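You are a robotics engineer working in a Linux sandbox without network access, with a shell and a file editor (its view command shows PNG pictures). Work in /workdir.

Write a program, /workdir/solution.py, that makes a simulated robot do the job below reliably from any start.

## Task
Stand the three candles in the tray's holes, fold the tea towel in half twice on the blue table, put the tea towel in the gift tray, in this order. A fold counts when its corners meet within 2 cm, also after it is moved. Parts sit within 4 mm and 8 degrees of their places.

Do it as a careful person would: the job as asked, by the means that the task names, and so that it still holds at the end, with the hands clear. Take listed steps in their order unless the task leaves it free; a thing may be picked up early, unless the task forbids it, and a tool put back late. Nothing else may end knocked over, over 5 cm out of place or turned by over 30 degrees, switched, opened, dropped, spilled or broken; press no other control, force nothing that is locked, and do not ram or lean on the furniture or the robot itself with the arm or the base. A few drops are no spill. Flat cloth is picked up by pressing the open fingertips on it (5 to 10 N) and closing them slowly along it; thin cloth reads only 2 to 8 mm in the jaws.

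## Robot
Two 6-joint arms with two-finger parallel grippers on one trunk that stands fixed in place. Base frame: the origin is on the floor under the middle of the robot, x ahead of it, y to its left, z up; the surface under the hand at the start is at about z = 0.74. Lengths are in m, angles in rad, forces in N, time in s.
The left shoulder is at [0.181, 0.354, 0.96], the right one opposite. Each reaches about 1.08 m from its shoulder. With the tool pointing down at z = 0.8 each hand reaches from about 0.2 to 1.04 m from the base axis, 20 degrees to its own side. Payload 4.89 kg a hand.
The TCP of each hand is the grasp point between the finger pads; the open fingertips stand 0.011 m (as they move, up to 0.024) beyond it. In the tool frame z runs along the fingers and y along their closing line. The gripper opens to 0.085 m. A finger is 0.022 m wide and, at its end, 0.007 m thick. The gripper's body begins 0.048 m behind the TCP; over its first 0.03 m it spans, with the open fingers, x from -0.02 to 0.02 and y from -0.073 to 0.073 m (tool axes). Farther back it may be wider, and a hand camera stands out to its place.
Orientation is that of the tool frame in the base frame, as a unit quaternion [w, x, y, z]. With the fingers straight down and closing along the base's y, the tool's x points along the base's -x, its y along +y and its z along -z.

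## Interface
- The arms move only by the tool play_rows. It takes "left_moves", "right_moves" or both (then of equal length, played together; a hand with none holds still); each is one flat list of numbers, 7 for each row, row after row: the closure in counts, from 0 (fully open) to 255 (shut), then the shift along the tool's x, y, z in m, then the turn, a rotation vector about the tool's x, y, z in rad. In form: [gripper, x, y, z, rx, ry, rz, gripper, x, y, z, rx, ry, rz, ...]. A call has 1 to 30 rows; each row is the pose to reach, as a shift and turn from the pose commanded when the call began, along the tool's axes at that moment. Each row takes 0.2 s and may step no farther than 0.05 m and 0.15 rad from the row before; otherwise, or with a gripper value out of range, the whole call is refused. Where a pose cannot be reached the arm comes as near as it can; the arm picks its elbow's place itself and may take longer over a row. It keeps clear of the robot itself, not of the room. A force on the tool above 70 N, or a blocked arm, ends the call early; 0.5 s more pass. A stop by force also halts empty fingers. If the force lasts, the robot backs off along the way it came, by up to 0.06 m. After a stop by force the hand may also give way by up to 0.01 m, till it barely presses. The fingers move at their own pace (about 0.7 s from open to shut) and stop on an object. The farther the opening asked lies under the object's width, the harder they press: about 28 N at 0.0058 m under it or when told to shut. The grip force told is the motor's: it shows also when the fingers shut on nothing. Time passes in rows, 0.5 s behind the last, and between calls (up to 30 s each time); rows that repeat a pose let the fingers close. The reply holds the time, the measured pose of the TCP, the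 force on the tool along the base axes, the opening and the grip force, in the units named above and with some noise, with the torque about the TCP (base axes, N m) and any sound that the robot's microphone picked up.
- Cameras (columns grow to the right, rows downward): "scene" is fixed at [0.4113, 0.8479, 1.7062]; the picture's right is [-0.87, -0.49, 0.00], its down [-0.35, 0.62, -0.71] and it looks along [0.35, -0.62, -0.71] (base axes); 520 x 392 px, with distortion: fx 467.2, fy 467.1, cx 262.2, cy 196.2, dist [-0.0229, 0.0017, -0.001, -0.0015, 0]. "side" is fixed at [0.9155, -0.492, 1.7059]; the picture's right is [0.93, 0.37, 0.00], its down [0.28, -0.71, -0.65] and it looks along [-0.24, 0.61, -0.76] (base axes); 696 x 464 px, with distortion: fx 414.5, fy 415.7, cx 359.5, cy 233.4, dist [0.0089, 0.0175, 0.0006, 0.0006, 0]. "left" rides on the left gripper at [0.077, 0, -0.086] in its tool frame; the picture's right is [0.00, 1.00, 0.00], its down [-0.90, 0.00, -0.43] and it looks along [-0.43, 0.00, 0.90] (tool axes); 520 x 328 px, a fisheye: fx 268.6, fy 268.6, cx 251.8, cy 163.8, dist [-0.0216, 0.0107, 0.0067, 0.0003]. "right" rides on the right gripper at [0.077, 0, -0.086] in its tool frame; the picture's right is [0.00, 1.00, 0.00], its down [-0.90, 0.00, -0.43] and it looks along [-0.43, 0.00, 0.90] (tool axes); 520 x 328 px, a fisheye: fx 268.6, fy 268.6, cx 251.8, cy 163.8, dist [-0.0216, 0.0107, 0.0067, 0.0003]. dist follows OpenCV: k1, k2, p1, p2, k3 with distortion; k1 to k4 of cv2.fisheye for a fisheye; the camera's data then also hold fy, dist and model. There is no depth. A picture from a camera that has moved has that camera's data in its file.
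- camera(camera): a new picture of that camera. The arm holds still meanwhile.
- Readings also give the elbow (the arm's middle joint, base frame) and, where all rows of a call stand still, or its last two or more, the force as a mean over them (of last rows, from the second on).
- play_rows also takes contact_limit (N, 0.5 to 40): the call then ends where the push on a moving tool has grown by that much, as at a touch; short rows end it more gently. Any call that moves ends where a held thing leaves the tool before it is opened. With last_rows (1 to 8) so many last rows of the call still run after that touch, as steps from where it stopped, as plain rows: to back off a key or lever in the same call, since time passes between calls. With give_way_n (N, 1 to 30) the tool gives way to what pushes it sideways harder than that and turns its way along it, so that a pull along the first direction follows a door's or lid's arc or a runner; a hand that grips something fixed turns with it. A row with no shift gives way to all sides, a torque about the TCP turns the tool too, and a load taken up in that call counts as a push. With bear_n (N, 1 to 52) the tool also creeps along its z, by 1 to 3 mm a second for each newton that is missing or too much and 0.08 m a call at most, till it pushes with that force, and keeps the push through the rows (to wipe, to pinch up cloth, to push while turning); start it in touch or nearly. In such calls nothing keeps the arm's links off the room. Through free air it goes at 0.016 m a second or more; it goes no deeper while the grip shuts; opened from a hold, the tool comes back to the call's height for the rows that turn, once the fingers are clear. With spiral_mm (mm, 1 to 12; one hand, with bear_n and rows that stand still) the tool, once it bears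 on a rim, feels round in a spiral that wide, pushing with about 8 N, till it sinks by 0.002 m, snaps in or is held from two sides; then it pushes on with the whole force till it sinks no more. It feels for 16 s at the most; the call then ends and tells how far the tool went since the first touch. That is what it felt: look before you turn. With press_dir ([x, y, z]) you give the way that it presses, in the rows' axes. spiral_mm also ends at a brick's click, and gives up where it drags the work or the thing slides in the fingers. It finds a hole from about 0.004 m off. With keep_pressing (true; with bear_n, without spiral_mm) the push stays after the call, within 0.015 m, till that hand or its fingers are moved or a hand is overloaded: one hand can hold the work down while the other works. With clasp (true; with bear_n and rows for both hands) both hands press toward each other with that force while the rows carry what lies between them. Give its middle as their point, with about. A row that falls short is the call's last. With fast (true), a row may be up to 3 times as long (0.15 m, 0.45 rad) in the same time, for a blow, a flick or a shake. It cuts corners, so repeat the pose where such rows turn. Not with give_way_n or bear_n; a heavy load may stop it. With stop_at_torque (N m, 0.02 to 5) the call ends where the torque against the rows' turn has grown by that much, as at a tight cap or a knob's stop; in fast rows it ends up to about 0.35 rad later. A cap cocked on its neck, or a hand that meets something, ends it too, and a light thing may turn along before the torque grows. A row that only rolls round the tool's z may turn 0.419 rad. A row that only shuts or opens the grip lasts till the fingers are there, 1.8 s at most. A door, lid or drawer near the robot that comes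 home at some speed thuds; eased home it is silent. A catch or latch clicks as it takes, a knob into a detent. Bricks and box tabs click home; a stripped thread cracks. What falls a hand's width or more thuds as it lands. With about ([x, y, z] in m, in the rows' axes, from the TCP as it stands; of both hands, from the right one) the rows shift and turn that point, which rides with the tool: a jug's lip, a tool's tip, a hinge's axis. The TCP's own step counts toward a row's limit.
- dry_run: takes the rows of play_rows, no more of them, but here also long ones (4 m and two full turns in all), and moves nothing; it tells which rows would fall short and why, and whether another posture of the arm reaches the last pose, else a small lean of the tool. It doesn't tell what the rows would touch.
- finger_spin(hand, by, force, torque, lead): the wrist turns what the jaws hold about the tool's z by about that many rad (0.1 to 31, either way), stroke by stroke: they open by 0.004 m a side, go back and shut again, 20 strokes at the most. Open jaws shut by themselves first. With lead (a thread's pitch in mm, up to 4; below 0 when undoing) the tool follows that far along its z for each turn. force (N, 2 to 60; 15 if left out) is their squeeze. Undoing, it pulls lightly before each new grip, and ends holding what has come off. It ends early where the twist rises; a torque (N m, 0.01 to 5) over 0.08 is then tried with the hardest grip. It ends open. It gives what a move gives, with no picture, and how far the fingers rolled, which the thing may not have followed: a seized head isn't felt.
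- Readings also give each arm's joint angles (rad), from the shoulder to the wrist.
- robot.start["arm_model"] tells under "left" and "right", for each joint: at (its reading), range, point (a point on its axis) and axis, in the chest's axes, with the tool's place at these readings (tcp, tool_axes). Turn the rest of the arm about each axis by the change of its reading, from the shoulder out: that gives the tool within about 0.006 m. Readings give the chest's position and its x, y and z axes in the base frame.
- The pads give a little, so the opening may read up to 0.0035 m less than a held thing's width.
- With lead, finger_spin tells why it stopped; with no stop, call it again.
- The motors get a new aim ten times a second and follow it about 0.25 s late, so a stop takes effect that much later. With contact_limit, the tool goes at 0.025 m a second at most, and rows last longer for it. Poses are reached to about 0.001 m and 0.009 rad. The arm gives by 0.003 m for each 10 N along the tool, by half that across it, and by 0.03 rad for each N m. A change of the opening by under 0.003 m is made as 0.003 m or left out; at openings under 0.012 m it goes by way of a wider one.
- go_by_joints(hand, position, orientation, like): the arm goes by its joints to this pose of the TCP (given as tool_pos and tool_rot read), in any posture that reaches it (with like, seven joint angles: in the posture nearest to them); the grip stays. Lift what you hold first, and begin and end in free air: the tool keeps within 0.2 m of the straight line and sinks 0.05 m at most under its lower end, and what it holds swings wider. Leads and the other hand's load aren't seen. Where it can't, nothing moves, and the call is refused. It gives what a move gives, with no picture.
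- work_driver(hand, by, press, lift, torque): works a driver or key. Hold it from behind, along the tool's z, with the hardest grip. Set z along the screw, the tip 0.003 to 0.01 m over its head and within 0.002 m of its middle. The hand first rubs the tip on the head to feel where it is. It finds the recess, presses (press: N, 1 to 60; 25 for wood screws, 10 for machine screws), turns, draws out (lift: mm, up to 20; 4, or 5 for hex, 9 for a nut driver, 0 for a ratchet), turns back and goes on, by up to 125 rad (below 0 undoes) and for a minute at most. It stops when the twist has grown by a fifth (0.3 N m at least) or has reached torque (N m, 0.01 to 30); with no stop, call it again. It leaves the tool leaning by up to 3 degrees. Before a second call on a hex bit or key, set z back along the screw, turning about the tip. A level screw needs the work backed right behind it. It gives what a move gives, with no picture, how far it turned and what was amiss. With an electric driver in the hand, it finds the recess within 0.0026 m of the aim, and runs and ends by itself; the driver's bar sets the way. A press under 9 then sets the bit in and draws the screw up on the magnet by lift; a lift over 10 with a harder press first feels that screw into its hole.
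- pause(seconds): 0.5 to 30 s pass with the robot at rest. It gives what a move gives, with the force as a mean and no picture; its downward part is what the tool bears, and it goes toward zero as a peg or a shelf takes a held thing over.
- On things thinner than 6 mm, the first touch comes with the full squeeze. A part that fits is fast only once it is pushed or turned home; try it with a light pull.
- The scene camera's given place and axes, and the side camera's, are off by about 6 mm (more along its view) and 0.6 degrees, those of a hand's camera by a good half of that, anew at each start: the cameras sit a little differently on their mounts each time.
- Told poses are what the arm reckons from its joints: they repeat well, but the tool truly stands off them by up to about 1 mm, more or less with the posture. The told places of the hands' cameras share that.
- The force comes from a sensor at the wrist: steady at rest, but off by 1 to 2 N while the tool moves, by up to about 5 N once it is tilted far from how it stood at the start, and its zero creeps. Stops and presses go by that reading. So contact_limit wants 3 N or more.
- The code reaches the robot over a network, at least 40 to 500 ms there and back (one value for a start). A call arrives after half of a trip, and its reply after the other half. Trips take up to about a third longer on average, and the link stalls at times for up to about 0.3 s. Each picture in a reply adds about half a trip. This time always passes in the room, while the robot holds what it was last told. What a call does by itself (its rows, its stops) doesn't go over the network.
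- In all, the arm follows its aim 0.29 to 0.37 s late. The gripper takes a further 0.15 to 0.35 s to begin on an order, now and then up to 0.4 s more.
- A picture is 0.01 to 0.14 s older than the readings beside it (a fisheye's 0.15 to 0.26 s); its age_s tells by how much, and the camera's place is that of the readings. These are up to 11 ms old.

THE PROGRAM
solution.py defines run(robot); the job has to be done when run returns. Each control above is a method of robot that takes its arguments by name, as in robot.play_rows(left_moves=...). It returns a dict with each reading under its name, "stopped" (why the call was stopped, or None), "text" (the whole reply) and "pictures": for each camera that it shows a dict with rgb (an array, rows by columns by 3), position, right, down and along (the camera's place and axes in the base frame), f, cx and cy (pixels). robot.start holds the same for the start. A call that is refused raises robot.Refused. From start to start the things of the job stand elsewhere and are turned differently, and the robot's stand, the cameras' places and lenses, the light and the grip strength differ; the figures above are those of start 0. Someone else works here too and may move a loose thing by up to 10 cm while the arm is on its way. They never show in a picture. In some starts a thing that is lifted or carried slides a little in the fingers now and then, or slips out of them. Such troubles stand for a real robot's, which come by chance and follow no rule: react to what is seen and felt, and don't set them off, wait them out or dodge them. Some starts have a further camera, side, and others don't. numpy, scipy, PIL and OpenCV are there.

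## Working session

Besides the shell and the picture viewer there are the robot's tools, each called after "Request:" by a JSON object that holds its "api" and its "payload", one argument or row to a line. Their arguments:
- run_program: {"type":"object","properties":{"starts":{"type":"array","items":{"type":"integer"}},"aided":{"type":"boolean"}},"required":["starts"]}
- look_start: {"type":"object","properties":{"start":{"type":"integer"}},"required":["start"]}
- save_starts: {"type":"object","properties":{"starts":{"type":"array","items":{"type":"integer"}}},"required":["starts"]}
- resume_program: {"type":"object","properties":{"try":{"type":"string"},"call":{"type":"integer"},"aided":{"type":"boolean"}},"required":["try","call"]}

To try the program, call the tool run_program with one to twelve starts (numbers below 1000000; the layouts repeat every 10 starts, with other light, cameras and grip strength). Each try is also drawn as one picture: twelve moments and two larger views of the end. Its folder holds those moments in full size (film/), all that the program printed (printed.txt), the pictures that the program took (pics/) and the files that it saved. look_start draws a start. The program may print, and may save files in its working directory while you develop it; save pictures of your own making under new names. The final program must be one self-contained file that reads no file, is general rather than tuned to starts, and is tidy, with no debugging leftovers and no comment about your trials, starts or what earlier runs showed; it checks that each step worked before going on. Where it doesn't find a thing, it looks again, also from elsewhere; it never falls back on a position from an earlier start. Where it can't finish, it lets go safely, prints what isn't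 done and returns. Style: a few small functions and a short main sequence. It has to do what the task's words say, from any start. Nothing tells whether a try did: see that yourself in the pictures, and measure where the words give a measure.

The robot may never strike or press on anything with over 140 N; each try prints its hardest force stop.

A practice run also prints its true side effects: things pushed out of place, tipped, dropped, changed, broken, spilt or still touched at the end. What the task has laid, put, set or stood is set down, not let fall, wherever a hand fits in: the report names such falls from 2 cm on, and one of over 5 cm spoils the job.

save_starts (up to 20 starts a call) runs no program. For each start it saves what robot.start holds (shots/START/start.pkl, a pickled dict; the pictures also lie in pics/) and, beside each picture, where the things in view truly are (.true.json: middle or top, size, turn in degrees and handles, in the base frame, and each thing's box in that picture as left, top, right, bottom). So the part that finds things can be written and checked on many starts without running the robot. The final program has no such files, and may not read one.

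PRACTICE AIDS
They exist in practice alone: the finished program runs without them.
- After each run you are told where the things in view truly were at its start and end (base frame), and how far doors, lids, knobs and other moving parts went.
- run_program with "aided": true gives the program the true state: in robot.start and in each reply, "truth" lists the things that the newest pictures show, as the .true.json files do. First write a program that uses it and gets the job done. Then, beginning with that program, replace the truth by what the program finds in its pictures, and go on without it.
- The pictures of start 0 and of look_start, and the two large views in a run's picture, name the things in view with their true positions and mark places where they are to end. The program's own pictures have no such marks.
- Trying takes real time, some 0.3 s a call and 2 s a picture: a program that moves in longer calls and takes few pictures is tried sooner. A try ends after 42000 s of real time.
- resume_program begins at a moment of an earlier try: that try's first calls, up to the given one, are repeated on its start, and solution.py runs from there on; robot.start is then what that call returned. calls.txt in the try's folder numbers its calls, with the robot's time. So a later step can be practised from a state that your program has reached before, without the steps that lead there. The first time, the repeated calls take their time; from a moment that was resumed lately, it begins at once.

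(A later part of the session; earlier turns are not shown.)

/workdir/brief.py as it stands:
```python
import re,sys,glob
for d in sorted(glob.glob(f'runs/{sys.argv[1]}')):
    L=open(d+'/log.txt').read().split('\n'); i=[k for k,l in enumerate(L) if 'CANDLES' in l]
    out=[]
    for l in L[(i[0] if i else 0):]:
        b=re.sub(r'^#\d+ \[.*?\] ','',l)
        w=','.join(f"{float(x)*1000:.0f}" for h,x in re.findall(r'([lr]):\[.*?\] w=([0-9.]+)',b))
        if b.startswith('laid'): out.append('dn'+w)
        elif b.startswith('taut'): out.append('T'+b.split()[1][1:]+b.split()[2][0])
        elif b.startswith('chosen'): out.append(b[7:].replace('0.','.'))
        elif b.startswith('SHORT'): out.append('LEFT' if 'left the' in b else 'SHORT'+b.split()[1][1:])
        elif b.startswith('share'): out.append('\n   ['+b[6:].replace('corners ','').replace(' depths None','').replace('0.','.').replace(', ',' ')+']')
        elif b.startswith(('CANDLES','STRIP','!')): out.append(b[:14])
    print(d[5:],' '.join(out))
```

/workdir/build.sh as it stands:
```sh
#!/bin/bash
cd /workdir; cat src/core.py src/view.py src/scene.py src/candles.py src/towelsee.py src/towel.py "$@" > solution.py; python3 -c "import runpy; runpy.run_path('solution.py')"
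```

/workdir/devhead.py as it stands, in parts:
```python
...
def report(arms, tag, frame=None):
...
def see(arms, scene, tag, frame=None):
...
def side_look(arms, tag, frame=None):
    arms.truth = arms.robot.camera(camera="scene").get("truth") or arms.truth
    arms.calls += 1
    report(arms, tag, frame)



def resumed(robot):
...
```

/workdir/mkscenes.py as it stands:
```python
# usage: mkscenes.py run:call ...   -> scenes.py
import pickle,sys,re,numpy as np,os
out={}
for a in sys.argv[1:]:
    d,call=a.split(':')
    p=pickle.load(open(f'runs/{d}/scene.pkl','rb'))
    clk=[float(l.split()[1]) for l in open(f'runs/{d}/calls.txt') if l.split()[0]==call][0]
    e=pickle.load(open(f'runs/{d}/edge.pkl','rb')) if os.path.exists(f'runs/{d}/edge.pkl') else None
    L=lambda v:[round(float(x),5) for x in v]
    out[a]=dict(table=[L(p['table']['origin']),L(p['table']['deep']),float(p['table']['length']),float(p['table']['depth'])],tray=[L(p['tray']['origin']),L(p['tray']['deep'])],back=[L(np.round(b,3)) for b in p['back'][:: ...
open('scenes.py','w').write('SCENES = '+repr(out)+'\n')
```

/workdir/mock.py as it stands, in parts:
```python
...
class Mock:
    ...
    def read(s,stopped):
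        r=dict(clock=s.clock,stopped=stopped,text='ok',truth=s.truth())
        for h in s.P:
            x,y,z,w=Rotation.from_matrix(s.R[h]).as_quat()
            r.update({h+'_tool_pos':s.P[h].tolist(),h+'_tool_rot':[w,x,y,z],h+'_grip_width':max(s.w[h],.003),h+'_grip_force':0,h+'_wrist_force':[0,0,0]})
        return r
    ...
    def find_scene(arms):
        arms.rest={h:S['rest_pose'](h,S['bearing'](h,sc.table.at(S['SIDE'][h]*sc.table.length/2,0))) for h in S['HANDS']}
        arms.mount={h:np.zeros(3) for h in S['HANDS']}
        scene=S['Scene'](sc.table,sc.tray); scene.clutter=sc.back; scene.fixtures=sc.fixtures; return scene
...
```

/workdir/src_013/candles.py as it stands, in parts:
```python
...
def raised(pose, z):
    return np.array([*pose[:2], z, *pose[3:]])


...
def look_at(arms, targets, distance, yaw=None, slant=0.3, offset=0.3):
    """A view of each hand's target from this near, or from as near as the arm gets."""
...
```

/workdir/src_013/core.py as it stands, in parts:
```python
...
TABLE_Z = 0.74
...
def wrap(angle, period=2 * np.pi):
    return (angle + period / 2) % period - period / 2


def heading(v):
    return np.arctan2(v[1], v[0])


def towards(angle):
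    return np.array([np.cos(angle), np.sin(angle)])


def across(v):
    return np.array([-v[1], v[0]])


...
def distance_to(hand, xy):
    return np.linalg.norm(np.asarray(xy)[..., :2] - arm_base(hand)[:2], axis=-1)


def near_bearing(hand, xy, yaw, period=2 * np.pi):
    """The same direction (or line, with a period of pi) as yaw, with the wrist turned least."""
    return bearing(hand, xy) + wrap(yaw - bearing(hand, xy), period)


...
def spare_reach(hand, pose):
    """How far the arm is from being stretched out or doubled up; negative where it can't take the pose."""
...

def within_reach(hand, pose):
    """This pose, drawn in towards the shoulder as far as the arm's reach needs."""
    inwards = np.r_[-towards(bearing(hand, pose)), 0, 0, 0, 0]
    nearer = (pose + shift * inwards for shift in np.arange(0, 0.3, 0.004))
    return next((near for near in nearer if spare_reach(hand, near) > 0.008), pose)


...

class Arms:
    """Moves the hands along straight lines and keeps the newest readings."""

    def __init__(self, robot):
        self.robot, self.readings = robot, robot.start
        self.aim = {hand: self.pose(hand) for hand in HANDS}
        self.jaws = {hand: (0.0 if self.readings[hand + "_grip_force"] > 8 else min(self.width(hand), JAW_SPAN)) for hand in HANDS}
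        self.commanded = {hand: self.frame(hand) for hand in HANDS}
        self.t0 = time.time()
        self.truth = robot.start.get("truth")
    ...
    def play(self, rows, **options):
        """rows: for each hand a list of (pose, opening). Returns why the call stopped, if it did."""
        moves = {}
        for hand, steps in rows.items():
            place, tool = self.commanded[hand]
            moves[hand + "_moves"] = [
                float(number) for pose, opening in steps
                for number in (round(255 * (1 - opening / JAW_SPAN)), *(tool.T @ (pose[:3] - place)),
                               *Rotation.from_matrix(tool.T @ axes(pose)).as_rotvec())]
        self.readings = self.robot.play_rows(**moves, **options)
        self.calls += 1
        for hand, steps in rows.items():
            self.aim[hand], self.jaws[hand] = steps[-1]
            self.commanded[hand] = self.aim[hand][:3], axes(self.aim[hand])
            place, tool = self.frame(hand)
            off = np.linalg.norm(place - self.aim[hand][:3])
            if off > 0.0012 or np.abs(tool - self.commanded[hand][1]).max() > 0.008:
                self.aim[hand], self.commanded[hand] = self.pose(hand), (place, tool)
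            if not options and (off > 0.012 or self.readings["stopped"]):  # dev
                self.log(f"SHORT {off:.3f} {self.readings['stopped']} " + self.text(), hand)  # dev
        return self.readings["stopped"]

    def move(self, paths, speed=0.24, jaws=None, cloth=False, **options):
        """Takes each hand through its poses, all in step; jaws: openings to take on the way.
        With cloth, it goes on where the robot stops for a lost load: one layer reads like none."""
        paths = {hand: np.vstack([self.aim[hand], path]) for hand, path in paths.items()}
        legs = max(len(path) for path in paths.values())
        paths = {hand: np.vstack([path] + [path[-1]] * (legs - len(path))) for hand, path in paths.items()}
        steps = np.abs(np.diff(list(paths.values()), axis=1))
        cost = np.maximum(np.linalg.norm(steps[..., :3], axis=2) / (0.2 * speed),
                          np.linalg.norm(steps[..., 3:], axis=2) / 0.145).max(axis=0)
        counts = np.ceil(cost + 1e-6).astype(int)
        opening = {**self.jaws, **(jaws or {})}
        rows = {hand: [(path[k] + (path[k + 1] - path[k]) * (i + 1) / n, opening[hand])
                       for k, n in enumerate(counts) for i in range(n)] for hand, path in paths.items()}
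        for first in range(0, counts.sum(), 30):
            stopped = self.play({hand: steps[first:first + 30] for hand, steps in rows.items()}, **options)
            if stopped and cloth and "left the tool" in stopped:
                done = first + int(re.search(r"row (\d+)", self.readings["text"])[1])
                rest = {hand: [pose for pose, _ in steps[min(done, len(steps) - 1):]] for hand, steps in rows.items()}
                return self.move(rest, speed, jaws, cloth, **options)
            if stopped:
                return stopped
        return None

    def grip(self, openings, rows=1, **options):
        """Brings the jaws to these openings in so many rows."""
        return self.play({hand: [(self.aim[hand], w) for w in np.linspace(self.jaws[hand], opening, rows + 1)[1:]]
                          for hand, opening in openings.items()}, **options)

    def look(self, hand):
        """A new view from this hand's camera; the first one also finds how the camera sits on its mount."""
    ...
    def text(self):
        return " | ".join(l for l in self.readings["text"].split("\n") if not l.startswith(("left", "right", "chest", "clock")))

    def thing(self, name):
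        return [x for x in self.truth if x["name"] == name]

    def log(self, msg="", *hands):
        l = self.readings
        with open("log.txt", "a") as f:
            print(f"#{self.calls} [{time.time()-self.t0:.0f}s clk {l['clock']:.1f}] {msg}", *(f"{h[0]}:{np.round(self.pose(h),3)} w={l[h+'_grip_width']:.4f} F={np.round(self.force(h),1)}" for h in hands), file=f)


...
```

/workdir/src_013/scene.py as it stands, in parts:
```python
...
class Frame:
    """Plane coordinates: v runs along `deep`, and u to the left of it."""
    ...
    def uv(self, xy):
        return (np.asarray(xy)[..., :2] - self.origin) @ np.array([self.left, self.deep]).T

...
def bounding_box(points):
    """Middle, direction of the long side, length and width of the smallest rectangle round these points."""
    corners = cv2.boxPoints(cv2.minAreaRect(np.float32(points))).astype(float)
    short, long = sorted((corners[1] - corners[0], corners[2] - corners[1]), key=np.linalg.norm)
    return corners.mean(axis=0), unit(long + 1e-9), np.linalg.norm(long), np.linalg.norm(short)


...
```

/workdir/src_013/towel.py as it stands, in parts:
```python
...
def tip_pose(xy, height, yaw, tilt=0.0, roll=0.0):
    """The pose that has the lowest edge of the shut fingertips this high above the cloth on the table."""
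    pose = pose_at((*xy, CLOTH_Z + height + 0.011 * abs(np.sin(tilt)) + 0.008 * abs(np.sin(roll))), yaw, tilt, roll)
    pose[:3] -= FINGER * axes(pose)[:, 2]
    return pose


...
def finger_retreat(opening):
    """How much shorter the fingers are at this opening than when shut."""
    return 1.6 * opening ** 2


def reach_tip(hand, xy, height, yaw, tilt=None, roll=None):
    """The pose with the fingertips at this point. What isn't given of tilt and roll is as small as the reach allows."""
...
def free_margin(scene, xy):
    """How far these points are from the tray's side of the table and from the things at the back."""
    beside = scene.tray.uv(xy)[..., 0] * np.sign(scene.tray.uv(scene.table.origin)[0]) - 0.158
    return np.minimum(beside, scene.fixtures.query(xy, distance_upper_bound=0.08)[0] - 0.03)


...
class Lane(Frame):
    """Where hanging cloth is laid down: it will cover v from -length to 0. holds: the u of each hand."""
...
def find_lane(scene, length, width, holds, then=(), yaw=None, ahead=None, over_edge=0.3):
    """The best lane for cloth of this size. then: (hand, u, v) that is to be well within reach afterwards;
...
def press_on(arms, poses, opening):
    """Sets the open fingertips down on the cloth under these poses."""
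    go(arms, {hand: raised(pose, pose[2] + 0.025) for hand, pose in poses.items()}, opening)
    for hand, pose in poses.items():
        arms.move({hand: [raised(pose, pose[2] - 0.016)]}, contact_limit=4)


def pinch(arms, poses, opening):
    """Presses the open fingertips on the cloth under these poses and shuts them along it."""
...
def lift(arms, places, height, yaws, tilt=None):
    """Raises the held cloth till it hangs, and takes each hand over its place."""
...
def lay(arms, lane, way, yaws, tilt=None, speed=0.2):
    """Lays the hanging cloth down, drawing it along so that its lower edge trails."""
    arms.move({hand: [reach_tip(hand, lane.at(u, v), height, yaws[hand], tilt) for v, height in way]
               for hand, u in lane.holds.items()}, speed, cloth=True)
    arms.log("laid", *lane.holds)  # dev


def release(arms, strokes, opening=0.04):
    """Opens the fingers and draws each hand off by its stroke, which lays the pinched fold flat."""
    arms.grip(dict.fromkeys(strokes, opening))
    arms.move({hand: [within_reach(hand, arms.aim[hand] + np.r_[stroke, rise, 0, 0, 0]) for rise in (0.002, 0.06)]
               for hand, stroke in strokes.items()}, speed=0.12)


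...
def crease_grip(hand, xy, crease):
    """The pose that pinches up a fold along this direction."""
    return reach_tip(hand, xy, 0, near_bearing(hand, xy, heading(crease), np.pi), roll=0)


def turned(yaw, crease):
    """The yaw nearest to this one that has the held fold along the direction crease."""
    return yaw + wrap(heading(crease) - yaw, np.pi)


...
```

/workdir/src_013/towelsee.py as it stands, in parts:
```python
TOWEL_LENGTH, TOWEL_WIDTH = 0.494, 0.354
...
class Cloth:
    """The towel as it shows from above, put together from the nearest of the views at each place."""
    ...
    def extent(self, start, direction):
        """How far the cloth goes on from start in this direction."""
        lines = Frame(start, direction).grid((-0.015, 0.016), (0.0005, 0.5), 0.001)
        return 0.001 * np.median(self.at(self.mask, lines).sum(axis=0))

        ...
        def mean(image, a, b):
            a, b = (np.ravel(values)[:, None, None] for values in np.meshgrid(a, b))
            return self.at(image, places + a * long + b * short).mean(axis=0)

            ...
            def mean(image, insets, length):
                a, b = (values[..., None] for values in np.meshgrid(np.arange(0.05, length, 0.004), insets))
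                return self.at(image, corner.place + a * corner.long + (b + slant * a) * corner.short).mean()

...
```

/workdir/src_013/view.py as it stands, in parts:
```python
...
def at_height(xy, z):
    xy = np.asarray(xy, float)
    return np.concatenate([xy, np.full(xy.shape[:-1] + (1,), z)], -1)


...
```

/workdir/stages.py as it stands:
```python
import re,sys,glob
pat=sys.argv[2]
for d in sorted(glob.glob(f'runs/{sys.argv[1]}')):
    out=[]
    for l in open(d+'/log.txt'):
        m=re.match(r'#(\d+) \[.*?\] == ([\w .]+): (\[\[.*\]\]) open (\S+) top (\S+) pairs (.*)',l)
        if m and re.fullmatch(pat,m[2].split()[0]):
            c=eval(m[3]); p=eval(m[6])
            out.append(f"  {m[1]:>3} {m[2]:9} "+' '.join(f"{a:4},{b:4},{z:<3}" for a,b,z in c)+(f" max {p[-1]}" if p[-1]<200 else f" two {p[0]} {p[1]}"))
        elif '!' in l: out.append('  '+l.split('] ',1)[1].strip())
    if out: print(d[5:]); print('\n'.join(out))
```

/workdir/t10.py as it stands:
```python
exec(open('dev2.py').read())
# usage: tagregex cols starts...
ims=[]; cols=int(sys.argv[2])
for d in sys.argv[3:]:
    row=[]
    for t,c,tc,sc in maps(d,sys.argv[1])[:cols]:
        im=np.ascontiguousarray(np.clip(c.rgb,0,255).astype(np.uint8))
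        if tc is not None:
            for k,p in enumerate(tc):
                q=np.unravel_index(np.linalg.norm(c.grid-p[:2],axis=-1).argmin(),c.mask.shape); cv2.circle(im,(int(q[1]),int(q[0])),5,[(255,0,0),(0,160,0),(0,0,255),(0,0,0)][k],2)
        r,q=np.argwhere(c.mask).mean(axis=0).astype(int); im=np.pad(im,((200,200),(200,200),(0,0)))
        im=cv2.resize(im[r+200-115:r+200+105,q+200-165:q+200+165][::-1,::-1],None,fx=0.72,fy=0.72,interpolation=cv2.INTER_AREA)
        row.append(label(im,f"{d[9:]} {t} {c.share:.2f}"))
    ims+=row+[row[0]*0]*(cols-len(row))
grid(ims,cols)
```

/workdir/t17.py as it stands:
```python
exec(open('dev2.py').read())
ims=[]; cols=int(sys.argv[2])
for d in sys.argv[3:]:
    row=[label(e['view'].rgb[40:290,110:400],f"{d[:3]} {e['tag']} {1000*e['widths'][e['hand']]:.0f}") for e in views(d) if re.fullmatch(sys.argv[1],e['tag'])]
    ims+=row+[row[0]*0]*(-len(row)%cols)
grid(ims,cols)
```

View /workdir/pics/m.png

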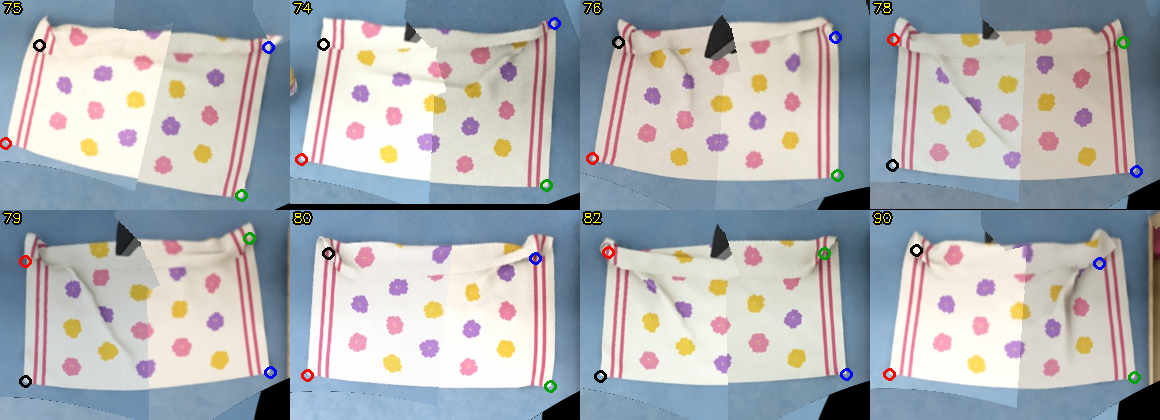

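```bash
cd /workdir && python3 - <<'EOF'
import re
s=open('src/core.py').read()
old=s[s.index('        paths = {hand: np.vstack([self.aim[hand], path]) for hand, path in paths.items()}\n        legs'):s.index('            stopped = self.play({hand: steps[first')]
new='''        legs = max(map(len, paths.values()))
        paths = in_rows({hand: [self.aim[hand], *path] + [path[-1]] * (legs - len(path)) for hand, path in paths.items()}, speed)
        paths = in_rows({hand: [path[0], *(within_reach(hand, pose, 0) for pose in path[1:])] for hand, path in paths.items()}, speed)
        opening = {**self.jaws, **(jaws or {})}
        rows = {hand: [(pose, opening[hand]) for pose in path[1:]] for hand, path in paths.items()}
        for first in range(0, max(map(len, rows.values())), 30):
'''
s=s.replace(old,new)
s=s.replace('''def within_reach(hand, pose):''','''def within_reach(hand, pose, spare=0.008):''').replace('if spare_reach(hand, near) > 0.008), pose)','if spare_reach(hand, near) > spare), pose)')
s=s.replace('''class Arms:
''','''def in_rows(paths, speed):
    """Cuts the hands' paths, which have equally many poses, into steps that a row can take."""
    steps = np.abs(np.diff(list(paths.values()), axis=1))
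    cost = np.maximum(np.linalg.norm(steps[..., :3], axis=2) / (0.2 * speed), np.linalg.norm(steps[..., 3:], axis=2) / 0.145)
    counts = np.maximum(np.ceil(cost.max(axis=0) - 1e-6), 1).astype(int)
    return {hand: np.vstack([path[0], *(np.linspace(a, b, n + 1)[1:] for a, b, n in zip(path, path[1:], counts))])
            for hand, path in paths.items()}


class Arms:
''')
s=s.replace('''self.log(f"SHORT {off:.3f} {self.readings['stopped']} " + self.text(), hand)''','''self.log(f"SHORT {off:.3f} " + self.readings["text"].split("clock")[0][:300].replace("\\n", " | "), hand)''')
open('src/core.py','w').write(s)
EOF
cat > fold2.py <<'EOF'

NOSE = 0.02  # how much of the second fold is between the fingers
PACKET_HANG = TOWEL_LENGTH / 2 - NOSE


def snap(arms, tag, frame=None, hand="right"):  # dev
    arms.tag = tag  # dev
    arms.look(hand)  # dev
    if not arms.thing("tea towel"):  # dev
        side_look(arms, tag, frame)  # dev
    else:  # dev
        report(arms, tag, frame)  # dev


def strip_edge(cloth, crease_side):
    """A frame at the middle of the open edge of the once folded towel, v towards its crease."""
    middle, along, _, _ = bounding_box(cloth.points)
    box = Frame(middle, across(along) * np.sign(across(along) @ crease_side))
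    left, right = (box.at(u, -cloth.extent(box.at(u, 0), -box.deep)) for u in (0.2, -0.2))
    edge = Frame((left + right) / 2, across(right - left))
    left, right = (cloth.extent(edge.at(0, 0.05), sign * edge.left) for sign in (1, -1))
    return Frame(edge.at((left - right) / 2, 0), edge.deep)


def raise_ridge(arms, xy, direction):
    """Pinches the first crease at xy and lets go: a ridge of both layers stays standing in this direction."""
    pose = crease_grip("right", xy, direction)
    pinch(arms, {"right": pose}, 0.055)
    arms.move({"right": [raised(pose, pose[2] + 0.008)] * 2}, cloth=True)
    arms.grip({"right": 0.04})
    arms.move({"right": [raised(pose, pose[2] + 0.045)]})


def clasp(arms, pose, opening=0.04):
    """Shuts the fingers on a ridge that stands under this pose, without touching the cloth beside it."""
    def at(width):
        return raised(pose, pose[2] - finger_retreat(width))

    arms.move({"right": [raised(pose, arms.aim["right"][2]), at(opening)]}, jaws={"right": opening})
    arms.play({"right": [(at(share * opening), max(share - 0.3, 0) * opening) for share in (1, 0.65, 0.3, 0, 0)]})
    arms.log(f"clasped {opening}", "right")  # dev


def fold_across(arms, scene, edge, width, hover=0.008, sweep=0.04):
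    """Lifts the strip by a ridge across its middle and lays it down doubled. Returns the lane."""
    raise_ridge(arms, edge.at(0, width - 0.018), edge.deep)
    snap(arms, "ridge", edge)  # dev
    pose = reach_tip("right", edge.at(0, width / 2 + 0.003), hover, arms.aim["right"][3], roll=0)
    clasp(arms, pose)
    snap(arms, "clasp", edge)  # dev
    lane = find_lane(scene, PACKET_HANG, 0.19, {"right": 0}, [("right", 0, 0.06)], over_edge=1)
    arms.log(f"fold2 {lane.info}")  # dev
    yaws, way = {"right": turned(pose[3] + 0.5, lane.left)}, lane.way(0.007, sweep)
    lift(arms, {"right": lane.at(0, way[0][0])}, PACKET_HANG + 0.04, yaws, pose[4])
    lay(arms, lane, way[1:], yaws, pose[4])
    release(arms, {"right": 0.004 * lane.deep})
    return lane


def packet_nose(cloth, ahead):
    """A frame at the middle of the second fold, v away from the cloth."""
    middle = cloth.points.mean(axis=0)
    box = Frame(middle, bounding_box(cloth.points)[1])
    box = Frame(middle, box.deep * np.sign(box.deep @ ahead))
    left, right = (box.at(u, cloth.extent(box.at(u, 0), box.deep)) for u in (0.05, -0.05))
    front = Frame((left + right) / 2, across(right - left))
    left, right = (cloth.extent(front.at(0, -0.04), sign * front.left) for sign in (1, -1))
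    return Frame(front.at((left - right) / 2, 0), front.deep)


def scoop(arms, nose):
    """One finger holds the folded towel down while the other turns the fold up against it."""
    yaw, tilt = crease_grip("right", nose.at(0, -0.013), nose.left)[3:5]

    def pose(opening):
        slope = np.interp(opening, [0, 0.012, 0.02, 0.04], [0.12, 0.25, 0.25, -0.06])
        tips = tip_pose(nose.at(0, opening / 2 - 0.038), 0.003 + opening * slope / 2 - 0.008 * abs(slope),
                        yaw, tilt, slope * np.sign(across(towards(yaw)) @ nose.deep))
        return raised(tips, tips[2] - finger_retreat(opening))

    openings = np.linspace(0.052, 0, 10)
    press_on(arms, {"right": pose(openings[0])}, openings[0])
    offset = np.r_[0, 0, arms.aim["right"][2] - pose(openings[0])[2], 0, 0, 0]
    arms.log(f"down {offset[2]:.4f} reach {spare_reach('right', pose(openings[0])):.3f}", "right")  # dev
    arms.play({"right": [(pose(now) + offset, soon * (soon > 0.012))
                         for now, soon in zip([*openings, 0, 0], [*openings[1:], 0, 0, 0])]})
    arms.log("scooped", "right")  # dev


def lay_in_tray(arms, scene, nose, sweep=0.06):
    """Takes the folded towel by its fold and draws it into the tray over the near rim."""
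    scoop(arms, nose)
    snap(arms, "scooped", nose)  # dev
    lane = Lane(scene.tray.at(0, -0.083), scene.tray.deep, PACKET_HANG, {"right": 0}, True)
    front = min(-0.3, (-0.05 - scene.table.uv(lane.origin)[1]) / (lane.deep @ scene.table.deep))
    yaws, tilt = {"right": arms.aim["right"][3] + wrap(lane.yaw - nose.yaw)}, arms.aim["right"][4]
    lift(arms, {"right": lane.at(0, front)}, PACKET_HANG + 0.08, yaws, tilt)
    side_look(arms, "hung3", lane)  # dev
    lay(arms, lane, [(front, sweep), (-0.2, sweep), (-0.04, 0.04), (0, 0.012)], yaws, tilt, 0.15)
    release(arms, {"right": 0.004 * lane.deep}, 0.03)
    arms.tag = "tray"  # dev
    view, = look_at(arms, {"right": at_height(scene.tray.at(0, -0.2), TABLE_Z)}, 0.36, scene.tray.yaw, 0.0, 0.2)
    report(arms, f"tray {sweep}", lane)  # dev


def see_packet(arms, scene, lane):
    arms.tag = "packet"
    cloth = Cloth(scene, look_at(arms, {"right": at_height(lane.at(0, -0.1), TABLE_Z)}, 0.36, lane.yaw, 0.1, 0.25))
    nose = packet_nose(cloth, lane.deep)
    arms.log(f"packet lengths {[round(1000 * (0.03 + cloth.extent(nose.at(u, -0.03), -nose.deep))) for u in (-0.06, 0, 0.06)]} widths {[round(1000 * (cloth.extent(nose.at(0, v), nose.left) + cloth.extent(nose.at(0, v), -nose.left))) for v in (-0.03, -0.12, -0.21)]}")
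    report(arms, "box", nose)
    return nose
EOF
cat > exp_r1.py <<'EOF'

def run(robot):
    arms, scene, p = resumed(robot)
    lane = fold_across(arms, scene, Frame(*p["edge"]), 0.174)
    nose = see_packet(arms, scene, lane)
    lay_in_tray(arms, scene, nose)
EOF
./build.sh scenes.py devhead.py fold2.py exp_r1.py; cat mock.py
```

```text
"""Kinematic mock: checks rows, reach and code paths. Pictures are rendered from top views."""
import runpy, sys, os, pickle, copy
import numpy as np, cv2
from scipy.spatial.transform import Rotation
D={}; exec(open('/workdir/dev2.py').read(), D)
class Refused(Exception): pass
class Mock:
    Refused=Refused
    def __init__(s, S, stages):
        s.S=S; s.stages=stages; s.stage=0
        st=pickle.load(open('/workdir/shots/0/start.pkl','rb')); s.lens={k:v for k,v in st['pictures']['left'].items() if k not in('rgb',)}
        s.P={h:np.array(st[h+'_tool_pos'],float) for h in S['HANDS']}; s.R={h:np.diag([-1.,1,-1]) for h in S['HANDS']}; s.w={h:.085 for h in S['HANDS']}
        s.clock=0; s.gap=9; s.start={**st,**s.read(None)}; s.held=False; s.bad=0
    def truth(s):
        return [dict(name='tea towel',own_corners=s.stages[s.stage][1].tolist(),lies_open=.5,top_z=.75,centre=[0,0,0])]
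    def read(s,stopped):
        r=dict(clock=s.clock,stopped=stopped,text='ok',truth=s.truth())
        for h in s.P:
            x,y,z,w=Rotation.from_matrix(s.R[h]).as_quat()
            r.update({h+'_tool_pos':s.P[h].tolist(),h+'_tool_rot':[w,x,y,z],h+'_grip_width':max(s.w[h],.003),h+'_grip_force':0,h+'_wrist_force':[0,0,0]})
        return r
    def play_rows(s,left_moves=None,right_moves=None,**o):
        rows={h:np.reshape(m,(-1,7)) for h,m in (('left',left_moves),('right',right_moves)) if m is not None}
        assert len({len(r) for r in rows.values()})==1
        P0,R0=dict(s.P),dict(s.R); stopped=None
        for h,r in rows.items():
            assert 1<=len(r)<=30 and r[:,0].min()>=0 and r[:,0].max()<=255,(len(r),r[:,0])
            assert np.linalg.norm(np.diff(np.vstack([[0,0,0],r[:,1:4]]),axis=0),axis=1).max()<=0.0501*(3 if o.get('fast') else 1)
            q=Rotation.from_rotvec(np.vstack([[0,0,0],r[:,4:]])); assert (q[:-1].inv()*q[1:]).magnitude().max()<=0.1501*(3 if o.get('fast') else 1),(q[:-1].inv()*q[1:]).magnitude()
        for i in range(len(r)):
            for h,r in rows.items():
                s.P[h]=P0[h]+R0[h]@r[i,1:4]; s.R[h]=R0[h]@Rotation.from_rotvec(r[i,4:]).as_matrix(); s.w[h]=.085*(1-r[i,0]/255)
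                yaw,roll,pitch=Rotation.from_matrix(s.R[h]).as_euler('ZXY'); pose=np.r_[s.P[h],yaw,s.S['wrap'](np.pi-pitch),roll]
                if s.S['spare_reach'](h,pose)<-0.003: s.bad+=1; print('REACH',h,np.round(pose,2),round(s.S['spare_reach'](h,pose),3))
                tip=s.P[h][2]+s.R[h][2,2]*(0.0245-1.6*s.w[h]**2)
                if tip<0.741 and o.get('contact_limit'): s.P[h][2]+=0.741-tip; stopped='touch'
                elif tip<0.729: print('DEEP',h,np.round(pose,3))
                if s.w[h]<0.001 and s.P[h][2]>0.9: s.held=True
            s.gap=min(s.gap,s.S['arm_gap'](s.P)); s.clock+=.2
            if len(rows)==2 and o.get('contact_limit') and np.linalg.norm(s.P['left']-s.P['right'])>0.45: stopped='touch'
            if stopped: break
        if s.held and min(s.w.values())>0.01: s.held=False; s.stage=min(s.stage+1,len(s.stages)-1)
        s.clock+=.8
        return s.read(stopped)
    def pause(s,seconds): return s.read(None)
    def camera(s,camera):
        if camera not in s.P: return dict(truth=s.truth(),pictures={})
        R=s.R[camera]; A=np.array([[0,1,0],[-.9028,0,-.43],[-.43,0,.9028]])@R.T; pos=s.P[camera]+R@[.077,0,-.086]
        L=s.lens; y,x=np.indices((328,520)); x=(x+.5-L['cx'])/L['f']; y=(y+.5-L['cy'])/L['f']; th=np.hypot(x,y)+1e-9
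        ray=np.stack([np.sin(th)*x/th,np.sin(th)*y/th,np.cos(th)],-1)@A; t=(0.743-pos[2])/np.minimum(ray[...,2],-1e-3); xy=pos[:2]+t[...,None]*ray[...,:2]
        c=s.stages[s.stage][0]; uv=(c.table.uv(xy)-c.table.uv(c.grid[0,0]))/c.STEP
        rgb=cv2.remap(c.rgb,np.float32(uv),None,cv2.INTER_LINEAR,borderValue=(90,90,90)).astype(np.uint8)
        return dict(truth=s.truth(),pictures={camera:{**L,'dist':[0,0,0,0],'fy':L['f'],'rgb':rgb,'position':pos,'right':A[0],'down':A[1],'along':A[2]}})
def mock_run(d,tags,seed=0):
    os.chdir('/workdir'); S={}; exec(open('solution.py').read(),S)
    M={t:(c,tc) for t,c,tc,sc in D['maps'](d)}; sc=D['load_scene'](d)
    os.makedirs('/tmp/mock',exist_ok=True); os.chdir('/tmp/mock')
    for f in os.listdir('.'): os.remove(f)
    robot=Mock(S,[M[t] for t in tags]); robot.start['pictures']['scene']['position']=[0.4+seed*1e-4+1e-6,0,0]
    def find_scene(arms):
        arms.rest={h:S['rest_pose'](h,S['bearing'](h,sc.table.at(S['SIDE'][h]*sc.table.length/2,0))) for h in S['HANDS']}
        arms.mount={h:np.zeros(3) for h in S['HANDS']}
        scene=S['Scene'](sc.table,sc.tray); scene.clutter=sc.back; scene.fixtures=sc.fixtures; return scene
    if os.environ.get('FLAT'): S['flat_edge']=lambda c:c.long_edge()
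    S['find_scene']=find_scene; S['place_candles']=lambda *a:True; S['sight_holes']=lambda *a:[]
    S['run'](robot); print('clock',round(robot.clock),'gap',round(float(robot.gap),2),'bad',robot.bad)
if __name__=='__main__':
    for seed in sys.argv[3:] or [0]: mock_run(sys.argv[1],sys.argv[2].split(','),int(seed))
```

```bash
cd /workdir && cat > exp_m.py <<'EOF'

def run(robot):
    arms = Arms(robot)
    scene = find_scene(arms)
    cloth = see(arms, scene, "fold1")
    edge = strip_edge(cloth, scene.table.deep)
    lane = fold_across(arms, scene, edge, 0.174)
    nose = see_packet(arms, scene, lane)
    lay_in_tray(arms, scene, nose)
EOF
./build.sh devhead.py fold2.py exp_m.py; for s in 79 74 80; do python3 mock.py 013_start$s fold1,fold2 0 | tail -5; grep -E 'down|fold2|packet' /tmp/mock/log.txt | cut -c1-170; done; ./build.sh scenes.py devhead.py fold2.py exp_r1.py
```

```text
clock 52 gap 0.47 bad 0
#14 [1s clk 15.4] fold2 [-0.05  0.26] 0 room 0.021 reach 0.009 apart 1.00 edge True
#20 [1s clk 29.0] packet lengths [254, 256, 255] widths [182, 186, 194]
#22 [1s clk 33.6] down -0.0040 reach -0.000 r:[0.884 0.033 0.761 1.576 0.25  0.06 ] w=0.0520 F=[0 0 0]
REACH right [ 0.98 -0.07  0.76  1.63  0.55  0.06] -0.041
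REACH right [ 0.98 -0.07  0.76  1.63  0.55  0.06] -0.038
REACH right [ 0.97 -0.07  0.76  1.63  0.55  0.06] -0.035
REACH right [ 0.97 -0.07  0.76  1.63  0.55 -0.02] -0.013
clock 57 gap 0.54 bad 4
#14 [1s clk 16.0] fold2 [-0.09  0.24] 0 room -0.003 reach -0.009 apart 1.00 edge True
#20 [1s clk 29.8] packet lengths [254, 253, 252] widths [171, 178, 180]
#24 [1s clk 39.0] down -0.0065 reach -0.041 r:[ 0.939 -0.086  0.758  1.634  0.55   0.06 ] w=0.0520 F=[0 0 0]
REACH right [0.9  0.04 0.76 1.51 0.35 0.06] -0.003
clock 51 gap 0.43 bad 1
#14 [1s clk 15.2] fold2 [-0.09  0.24] -15 room -0.016 reach -0.013 apart 1.00 edge True
#20 [1s clk 28.4] packet lengths [266, 267, 268] widths [179, 180, 186]
#22 [1s clk 33.2] down -0.0049 reach -0.004 r:[0.896 0.042 0.76  1.511 0.35  0.06 ] w=0.0520 F=[0 0 0]
```

```bash
cd /workdir && python3 - <<'EOF'
s=open('fold2.py').read()
s=s.replace('''    lane = find_lane(scene, PACKET_HANG, 0.19, {"right": 0}, [("right", 0, 0.06)], over_edge=1)
    arms.log(f"fold2 {lane.info}")  # dev
''','''    lane = packet_lane(scene)
''')
s=s.replace('''def fold_across(''','''def packet_lane(scene):
    """The lane for the second fold: just inside the table's near edge, where the right hand works best."""
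    ends = scene.table.at(np.arange(-0.5, 0.5, 0.005), PACKET_HANG + 0.027)
    outline = np.array([ends + scene.table.at(u, v) - scene.table.origin for u in (-0.095, 0.095) for v in (-0.3, -0.1, 0.03)])
    cost = np.abs(distance_to("right", ends) - 0.65) - 20 * np.minimum(free_margin(scene, outline).min(axis=0), 0)
    return Lane(ends[cost.argmin()], scene.table.deep, PACKET_HANG, {"right": 0}, True)


def fold_across(''')
s=s.replace('''    yaw, tilt = crease_grip("right", nose.at(0, -0.013), nose.left)[3:5]
''','''    yaw = near_bearing("right", nose.origin, heading(nose.left), np.pi)
    outwards = np.sign(across(towards(yaw)) @ nose.deep)
    tilt = reach_tip("right", nose.at(0, -0.012), 0, yaw, roll=-0.06 * outwards)[4]
''').replace("slope * np.sign(across(towards(yaw)) @ nose.deep))","slope * outwards)")
open('fold2.py','w').write(s)
EOF
./build.sh scenes.py devhead.py fold2.py exp_r1.py
```

```text
(no output)
```

Request:
{"api": "resume_program", "payload": {
  "try": "013_start76",
  "call": 122,
  "aided": true
}}

```text
start 76: the program ran to its end; ended at 338 s after 29 calls; force stops 0; side effects: none; picture: runs/016_start76/film.png
truly, at the start (base frame, m): amber candle middle [0.86, 0.249, 0.775], turned -47.0 degrees; amber candle middle [0.982, 0.296, 0.775], turned 72.0 degrees; amber candle middle [0.778, 0.225, 0.775], turned -70.0 degrees; tea towel middle [0.774, -0.097, 0.763], its own corners [[0.892, -0.006, 0.741], [0.829, -0.137, 0.741], [0.655, -0.161, 0.741], [0.755, -0.02, 0.774]], 24% lying open; blue table top [0.93, -0.13, 0.74], turned -90.0 degrees; gift tray top [0.775, -0.465, 0.745], turned -90.0 degrees
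truly, at the end (base frame, m): amber candle middle [0.96, -0.465, 0.78], turned -99.0 degrees; amber candle middle [0.958, -0.391, 0.78], turned 22.0 degrees; amber candle middle [0.959, -0.538, 0.78], turned -119.0 degrees; tea towel middle [0.78, -0.457, 0.749], its own corners [[0.662, -0.543, 0.748], [0.66, -0.538, 0.746], [0.659, -0.54, 0.748], [0.66, -0.526, 0.751]], 26% lying open; blue table top [0.93, -0.13, 0.74], turned -90.0 degrees; gift tray top [0.775, -0.465, 0.745], turned -90.0 degrees; gift tray middle [0.815, -0.465, 0.76], turned -90.0 degrees
```

```bash
cd /workdir; d=$(ls runs | tail -1); sed -e 's/open [0-9.]* top/top/' runs/$d/log.txt | cut -c1-200; python3 t17.py '.*' 5 $d
```

```text
#0 [0s clk 275.6] resumed 013_start76:122
#4 [39s clk 285.5] pinched 0.055 r:[ 0.77  -0.012  0.766 -0.006  0.004  0.002] w=0.0036 F=[ 0.2 -0.4  9. ]
#8 [63s clk 289.4] == ridge: [[240, 27, 1], [-234, 50, 3], [-242, 53, 0], [234, 32, 0]] top 0.764 pairs [8, 9, 468, 474, 476, 483]
#10 [79s clk 293.6] clasped 0.04 r:[ 0.703 -0.011  0.774 -0.008 -0.002 -0.   ] w=0.0032 F=[ 0.5 -0.3  0. ]
#11 [81s clk 293.6] == clasp: [[236, 25, 1], [-233, 49, 3], [-241, 53, 0], [231, 30, 0]] top 0.768 pairs [7, 9, 464, 469, 472, 478]
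#12 [114s clk 298.1] lifted r:[ 0.508 -0.208  1.034  1.578 -0.008  0.003] w=0.0032 F=[ 0.7  0.2 -0.4]
#13 [146s clk 301.9] laid r:[ 0.835 -0.206  0.778  1.571  0.007  0.004] w=0.0032 F=[-2.8 -0.9  9.2]
#17 [180s clk 309.6] packet lengths [262, 259, 256] widths [184, 186, 192]
#17 [180s clk 309.6] == box: [[-87, -246, 0], [-66, -241, 0], [-74, -246, 2], [-60, -253, 5]] top 0.761 pairs [9, 13, 14, 16, 21, 29]
#19 [196s clk 316.2] down -0.0004 reach 0.096 r:[ 0.848 -0.206  0.762  1.585  0.002  0.064] w=0.0524 F=[ 0.3 -0.5  1.1]
#20 [231s clk 319.4] scooped r:[ 0.818 -0.206  0.774  1.589 -0.001 -0.136] w=0.0048 F=[ 1.8 -1.  10. ]
#21 [235s clk 319.4] == scooped: [[-89, -235, 0], [-69, -229, 0], [-77, -235, 2], [-63, -241, 5]] top 0.781 pairs [10, 12, 14, 16, 21, 27]
#22 [284s clk 323.7] lifted r:[ 0.532 -0.465  1.069  1.574  0.     0.011] w=0.0043 F=[ 1.  -0.6 -0.7]
#23 [289s clk 323.7] == hung3: [[-63, -327, 78], [-52, -295, 71], [-45, -313, 66], [-36, -330, 70]] top 1.063 pairs [20, 20, 26, 28, 35, 38]
#24 [367s clk 329.3] laid r:[ 0.873 -0.465  0.781  1.574 -0.004  0.001] w=0.0048 F=[-1.7 -1.9  7.6]
#28 [425s clk 337.1] == tray 0.06: [[-79, -210, 7], [-74, -212, 5], [-76, -213, 7], [-62, -212, 10]] top 0.767 pairs [3, 4, 6, 13, 14, 17]
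```

View /workdir/pics/m.png

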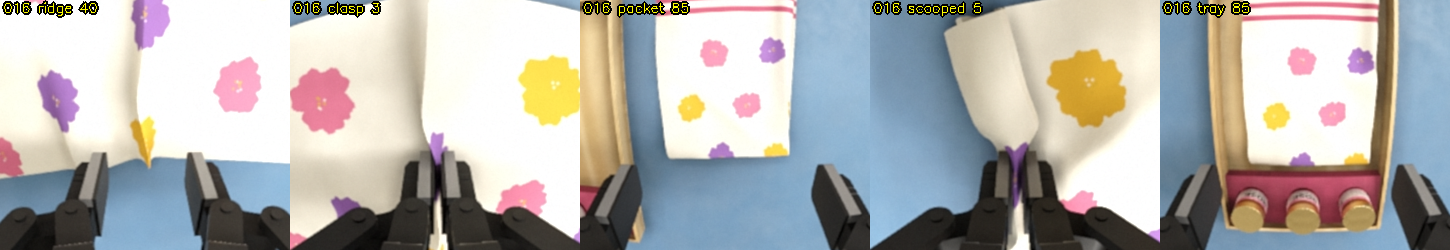

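```bash
cd /workdir; python3 stages.py '013_start76' 'laid1|strip|s[0-9]'
```

```text
013_start76
   63 s0         892,  -6,741  829,-137,741  655,-161,741  755, -20,774 two 142 142
   74 s1         743, 485,741  694,  85,745  822, -58,741  754, 226,741 two 153 192
   87 s2         920, 300,744  696, -23,743  948,-256,746  711, 138,741 two 162 264
  100 s3         720, 234,741  687,-256,742  963,-252,741  952, 183,743 two 238 276
  114 laid1      247,-159,1   -242,-159,3   -252,-155,0    241,-152,0   two 9 11
  122 strip      248,   7,1   -238,   5,3   -247,   8,0    242,  14,0   two 9 10
  !VARIANT 0.08 0.0 [0.06 0.11]
```

```bash
cd /workdir && python3 brief.py '013_start*' | cut -c1-150 | awk '/^013/{p=($1~/77|83|81|91|78|82/)} p'; python3 t10.py 's[1-8]' 8 013_start77 013_start83 013_start81 013_start91 013_start82
```

```text
013_start77 CANDLES True 
   [.23 [] ] l0:.51/1 dn2 
   [.31 [] ] l0:.60/9 r2:.48/41 T.452T dn4,11 
   [.61 [.88 .72 .71] ] El3:.88/5 r2:.72/28 T.405T dn2,5 
   [.67 [.82 .76] ] l0:.82/5 dn3 
   [.43 [.93] ] l0:.48/18 r2:.93/1 T.513T dn3,2 
   [.55 [.91 .79] ] El3:.91/5 r2:.60/5 T.406T dn3,3 
   [.42 [.84] ] l1:.84/4 dn3 
   [.45 [] ] l1:.53/4 r3:.27/40 T.427T dn3,4 
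   [.56 [.98 .82] ] El1:.48/43 r0:.98/1 T.393T dn4,3 
   [.44 [.82 .72] ] l3:.82/3 dn3 
   [.41 [] ]
013_start78 CANDLES True 
   [.24 [] ] l0:.57/2 dn0 
   [.26 [] ] l0:.60/4 dn0 
   [.27 [] ] l0:.60/2 dn2 
   [.48 [.99 .7] ] l0:.70/31 r2:.99/2 T.506T dn4,3 
   [.55 [.98 .85] ] El3:.85/2 r2:.55/36 T.379T dn3,3 
   [.77 [.97 .86] FLAT] El0:.86/5 r1:.97/3 T.419T dn2,3 
   [.79 [.95 .87 .74] FLAT] T.470T dn3,3 STRIP depths [ !VARIANT 0.08  dn4 dn3 dn3 dn4 dn3 dn3
013_start81 CANDLES True 
   [.25 [.76] ] l3:.76/2 dn2 
   [.45 [] ] l3:.60/38 r1:.50/37 T.471T dn4,3 
   [.53 [.96 .91] ] l3:.52/24 dn3 
   [.43 [.87] ] l3:.54/11 r1:.87/28 T.472T dn4,3 
   [.55 [.97 .95] ] r2:.97/3 dn2 
   [.43 [.84] ] l0:.35/41 r2:.84/3 T.473T dn2,2 
   [.58 [] ] l0:.47/43 dn4 
   [.37 [] ] l0:.60/47 r2:.54/18 T.404T dn4,3 
   [.48 [.8 .71] ] El0:.41/70 r1:.80/9 T.414T dn2,3 
   [.38 [] ] l0:.58/3 SHORT.354 SHORT.498 SHORT.351 SHORT.465 SHORT.348 SHORT.434 dn0 
   [.38 [] ]
013_start82 CANDLES True 
   [.24 [] ] l0:.50/33 dn13 
   [.41 [.98] ] l0:.98/8 r1:.51/120 T.442T dn3,6 
   [.64 [.88 .86] ] El3:.88/3 r2:.25/6 T.332T dn3,5 
   [.49 [.71] ] l0:.71/12 dn2 
   [.37 [.87] ] l0:.25/46 r2:.87/1 T.457T dn5,3 
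   [.57 [.94 .78 .76] ] El0:.13/29 r1:.78/3 T.335T dn6,3 
   [.61 [.8 .76 .75] ] El3:.76/2 r2:.80/4 T.398T dn3,2 
   [.80 [.81 .77] ] El0:.45/4 r1:.81/3 T.390T dn2,4 
   [.76 [.96 .92 .88] FLAT] T.472T dn3,3 STRIP depths [ !VARIANT 0.08  dn4 dn4 dn4 dn4 dn4 dn4
013_start83 CANDLES True 
   [.25 [] ] l0:.47/6 dn2 
   [.34 [.74] ] l0:.47/49 r2:.74/1 T.324T dn5,2 
   [.43 [.97] ] l3:.97/4 dn3 
   [.42 [.83] ] l3:.46/49 r1:.83/35 T.436T dn3,3 
   [.54 [.95 .95] ] El3:.39/52 r2:.95/1 T.345T dn5,2 
   [.71 [.7] ] El0:.56/5 r1:.70/3 T.397T dn2,3 
   [.74 [.78] ] El3:.78/3 r2:.49/32 T.363T dn2,4 
   [.64 [.86 .83] ] l0:.86/4 dn2 
   [.44 [.75 .73] ] l0:.53/3 r2:.75/45 T.458T dn3,4 
   [.55 [.79 .73] ] El0:.34/62 r1:.73/2 T.355T dn5,3 
   [.67 [.93] ]
013_start91 CANDLES True 
   [.26 [.76] ] l3:.76/5 dn2 
   [.42 [.71] ] l3:.60/38 r1:.51/3 T.435T dn4,3 
   [.43 [.98] ] l3:.53/10 dn4 
   [.37 [.9 .83 .79 .7] ] l3:.60/3 r1:.83/4 T.449T dn3,2 
   [.33 [.93] ] r0:.93/5 dn2 
   [.35 [.88] ] l2:.88/98 r0:.50/31 T.390T dn6,3 
   [.52 [.84] ] l2:.60/77 dn3 
   [.39 [.85] ] l2:.60/68 r3:.85/43 T.409T dn4,4 
   [.38 [.74 .73] ] l2:.74/9 SHORT.349 SHORT.491 SHORT.343 SHORT.456 SHORT.336 SHORT.424 dn0 
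   [.38 [.76 .74] ] l2:.74/12 r0:.76/1 SHORT.347 SHORT.499 SHORT.341 SHORT.468 SHORT.336 SHORT.438 T.552F dn0,3 
   [.27 [] ] r0:.52/66 dn4 
   [.26 [.77] ]
```

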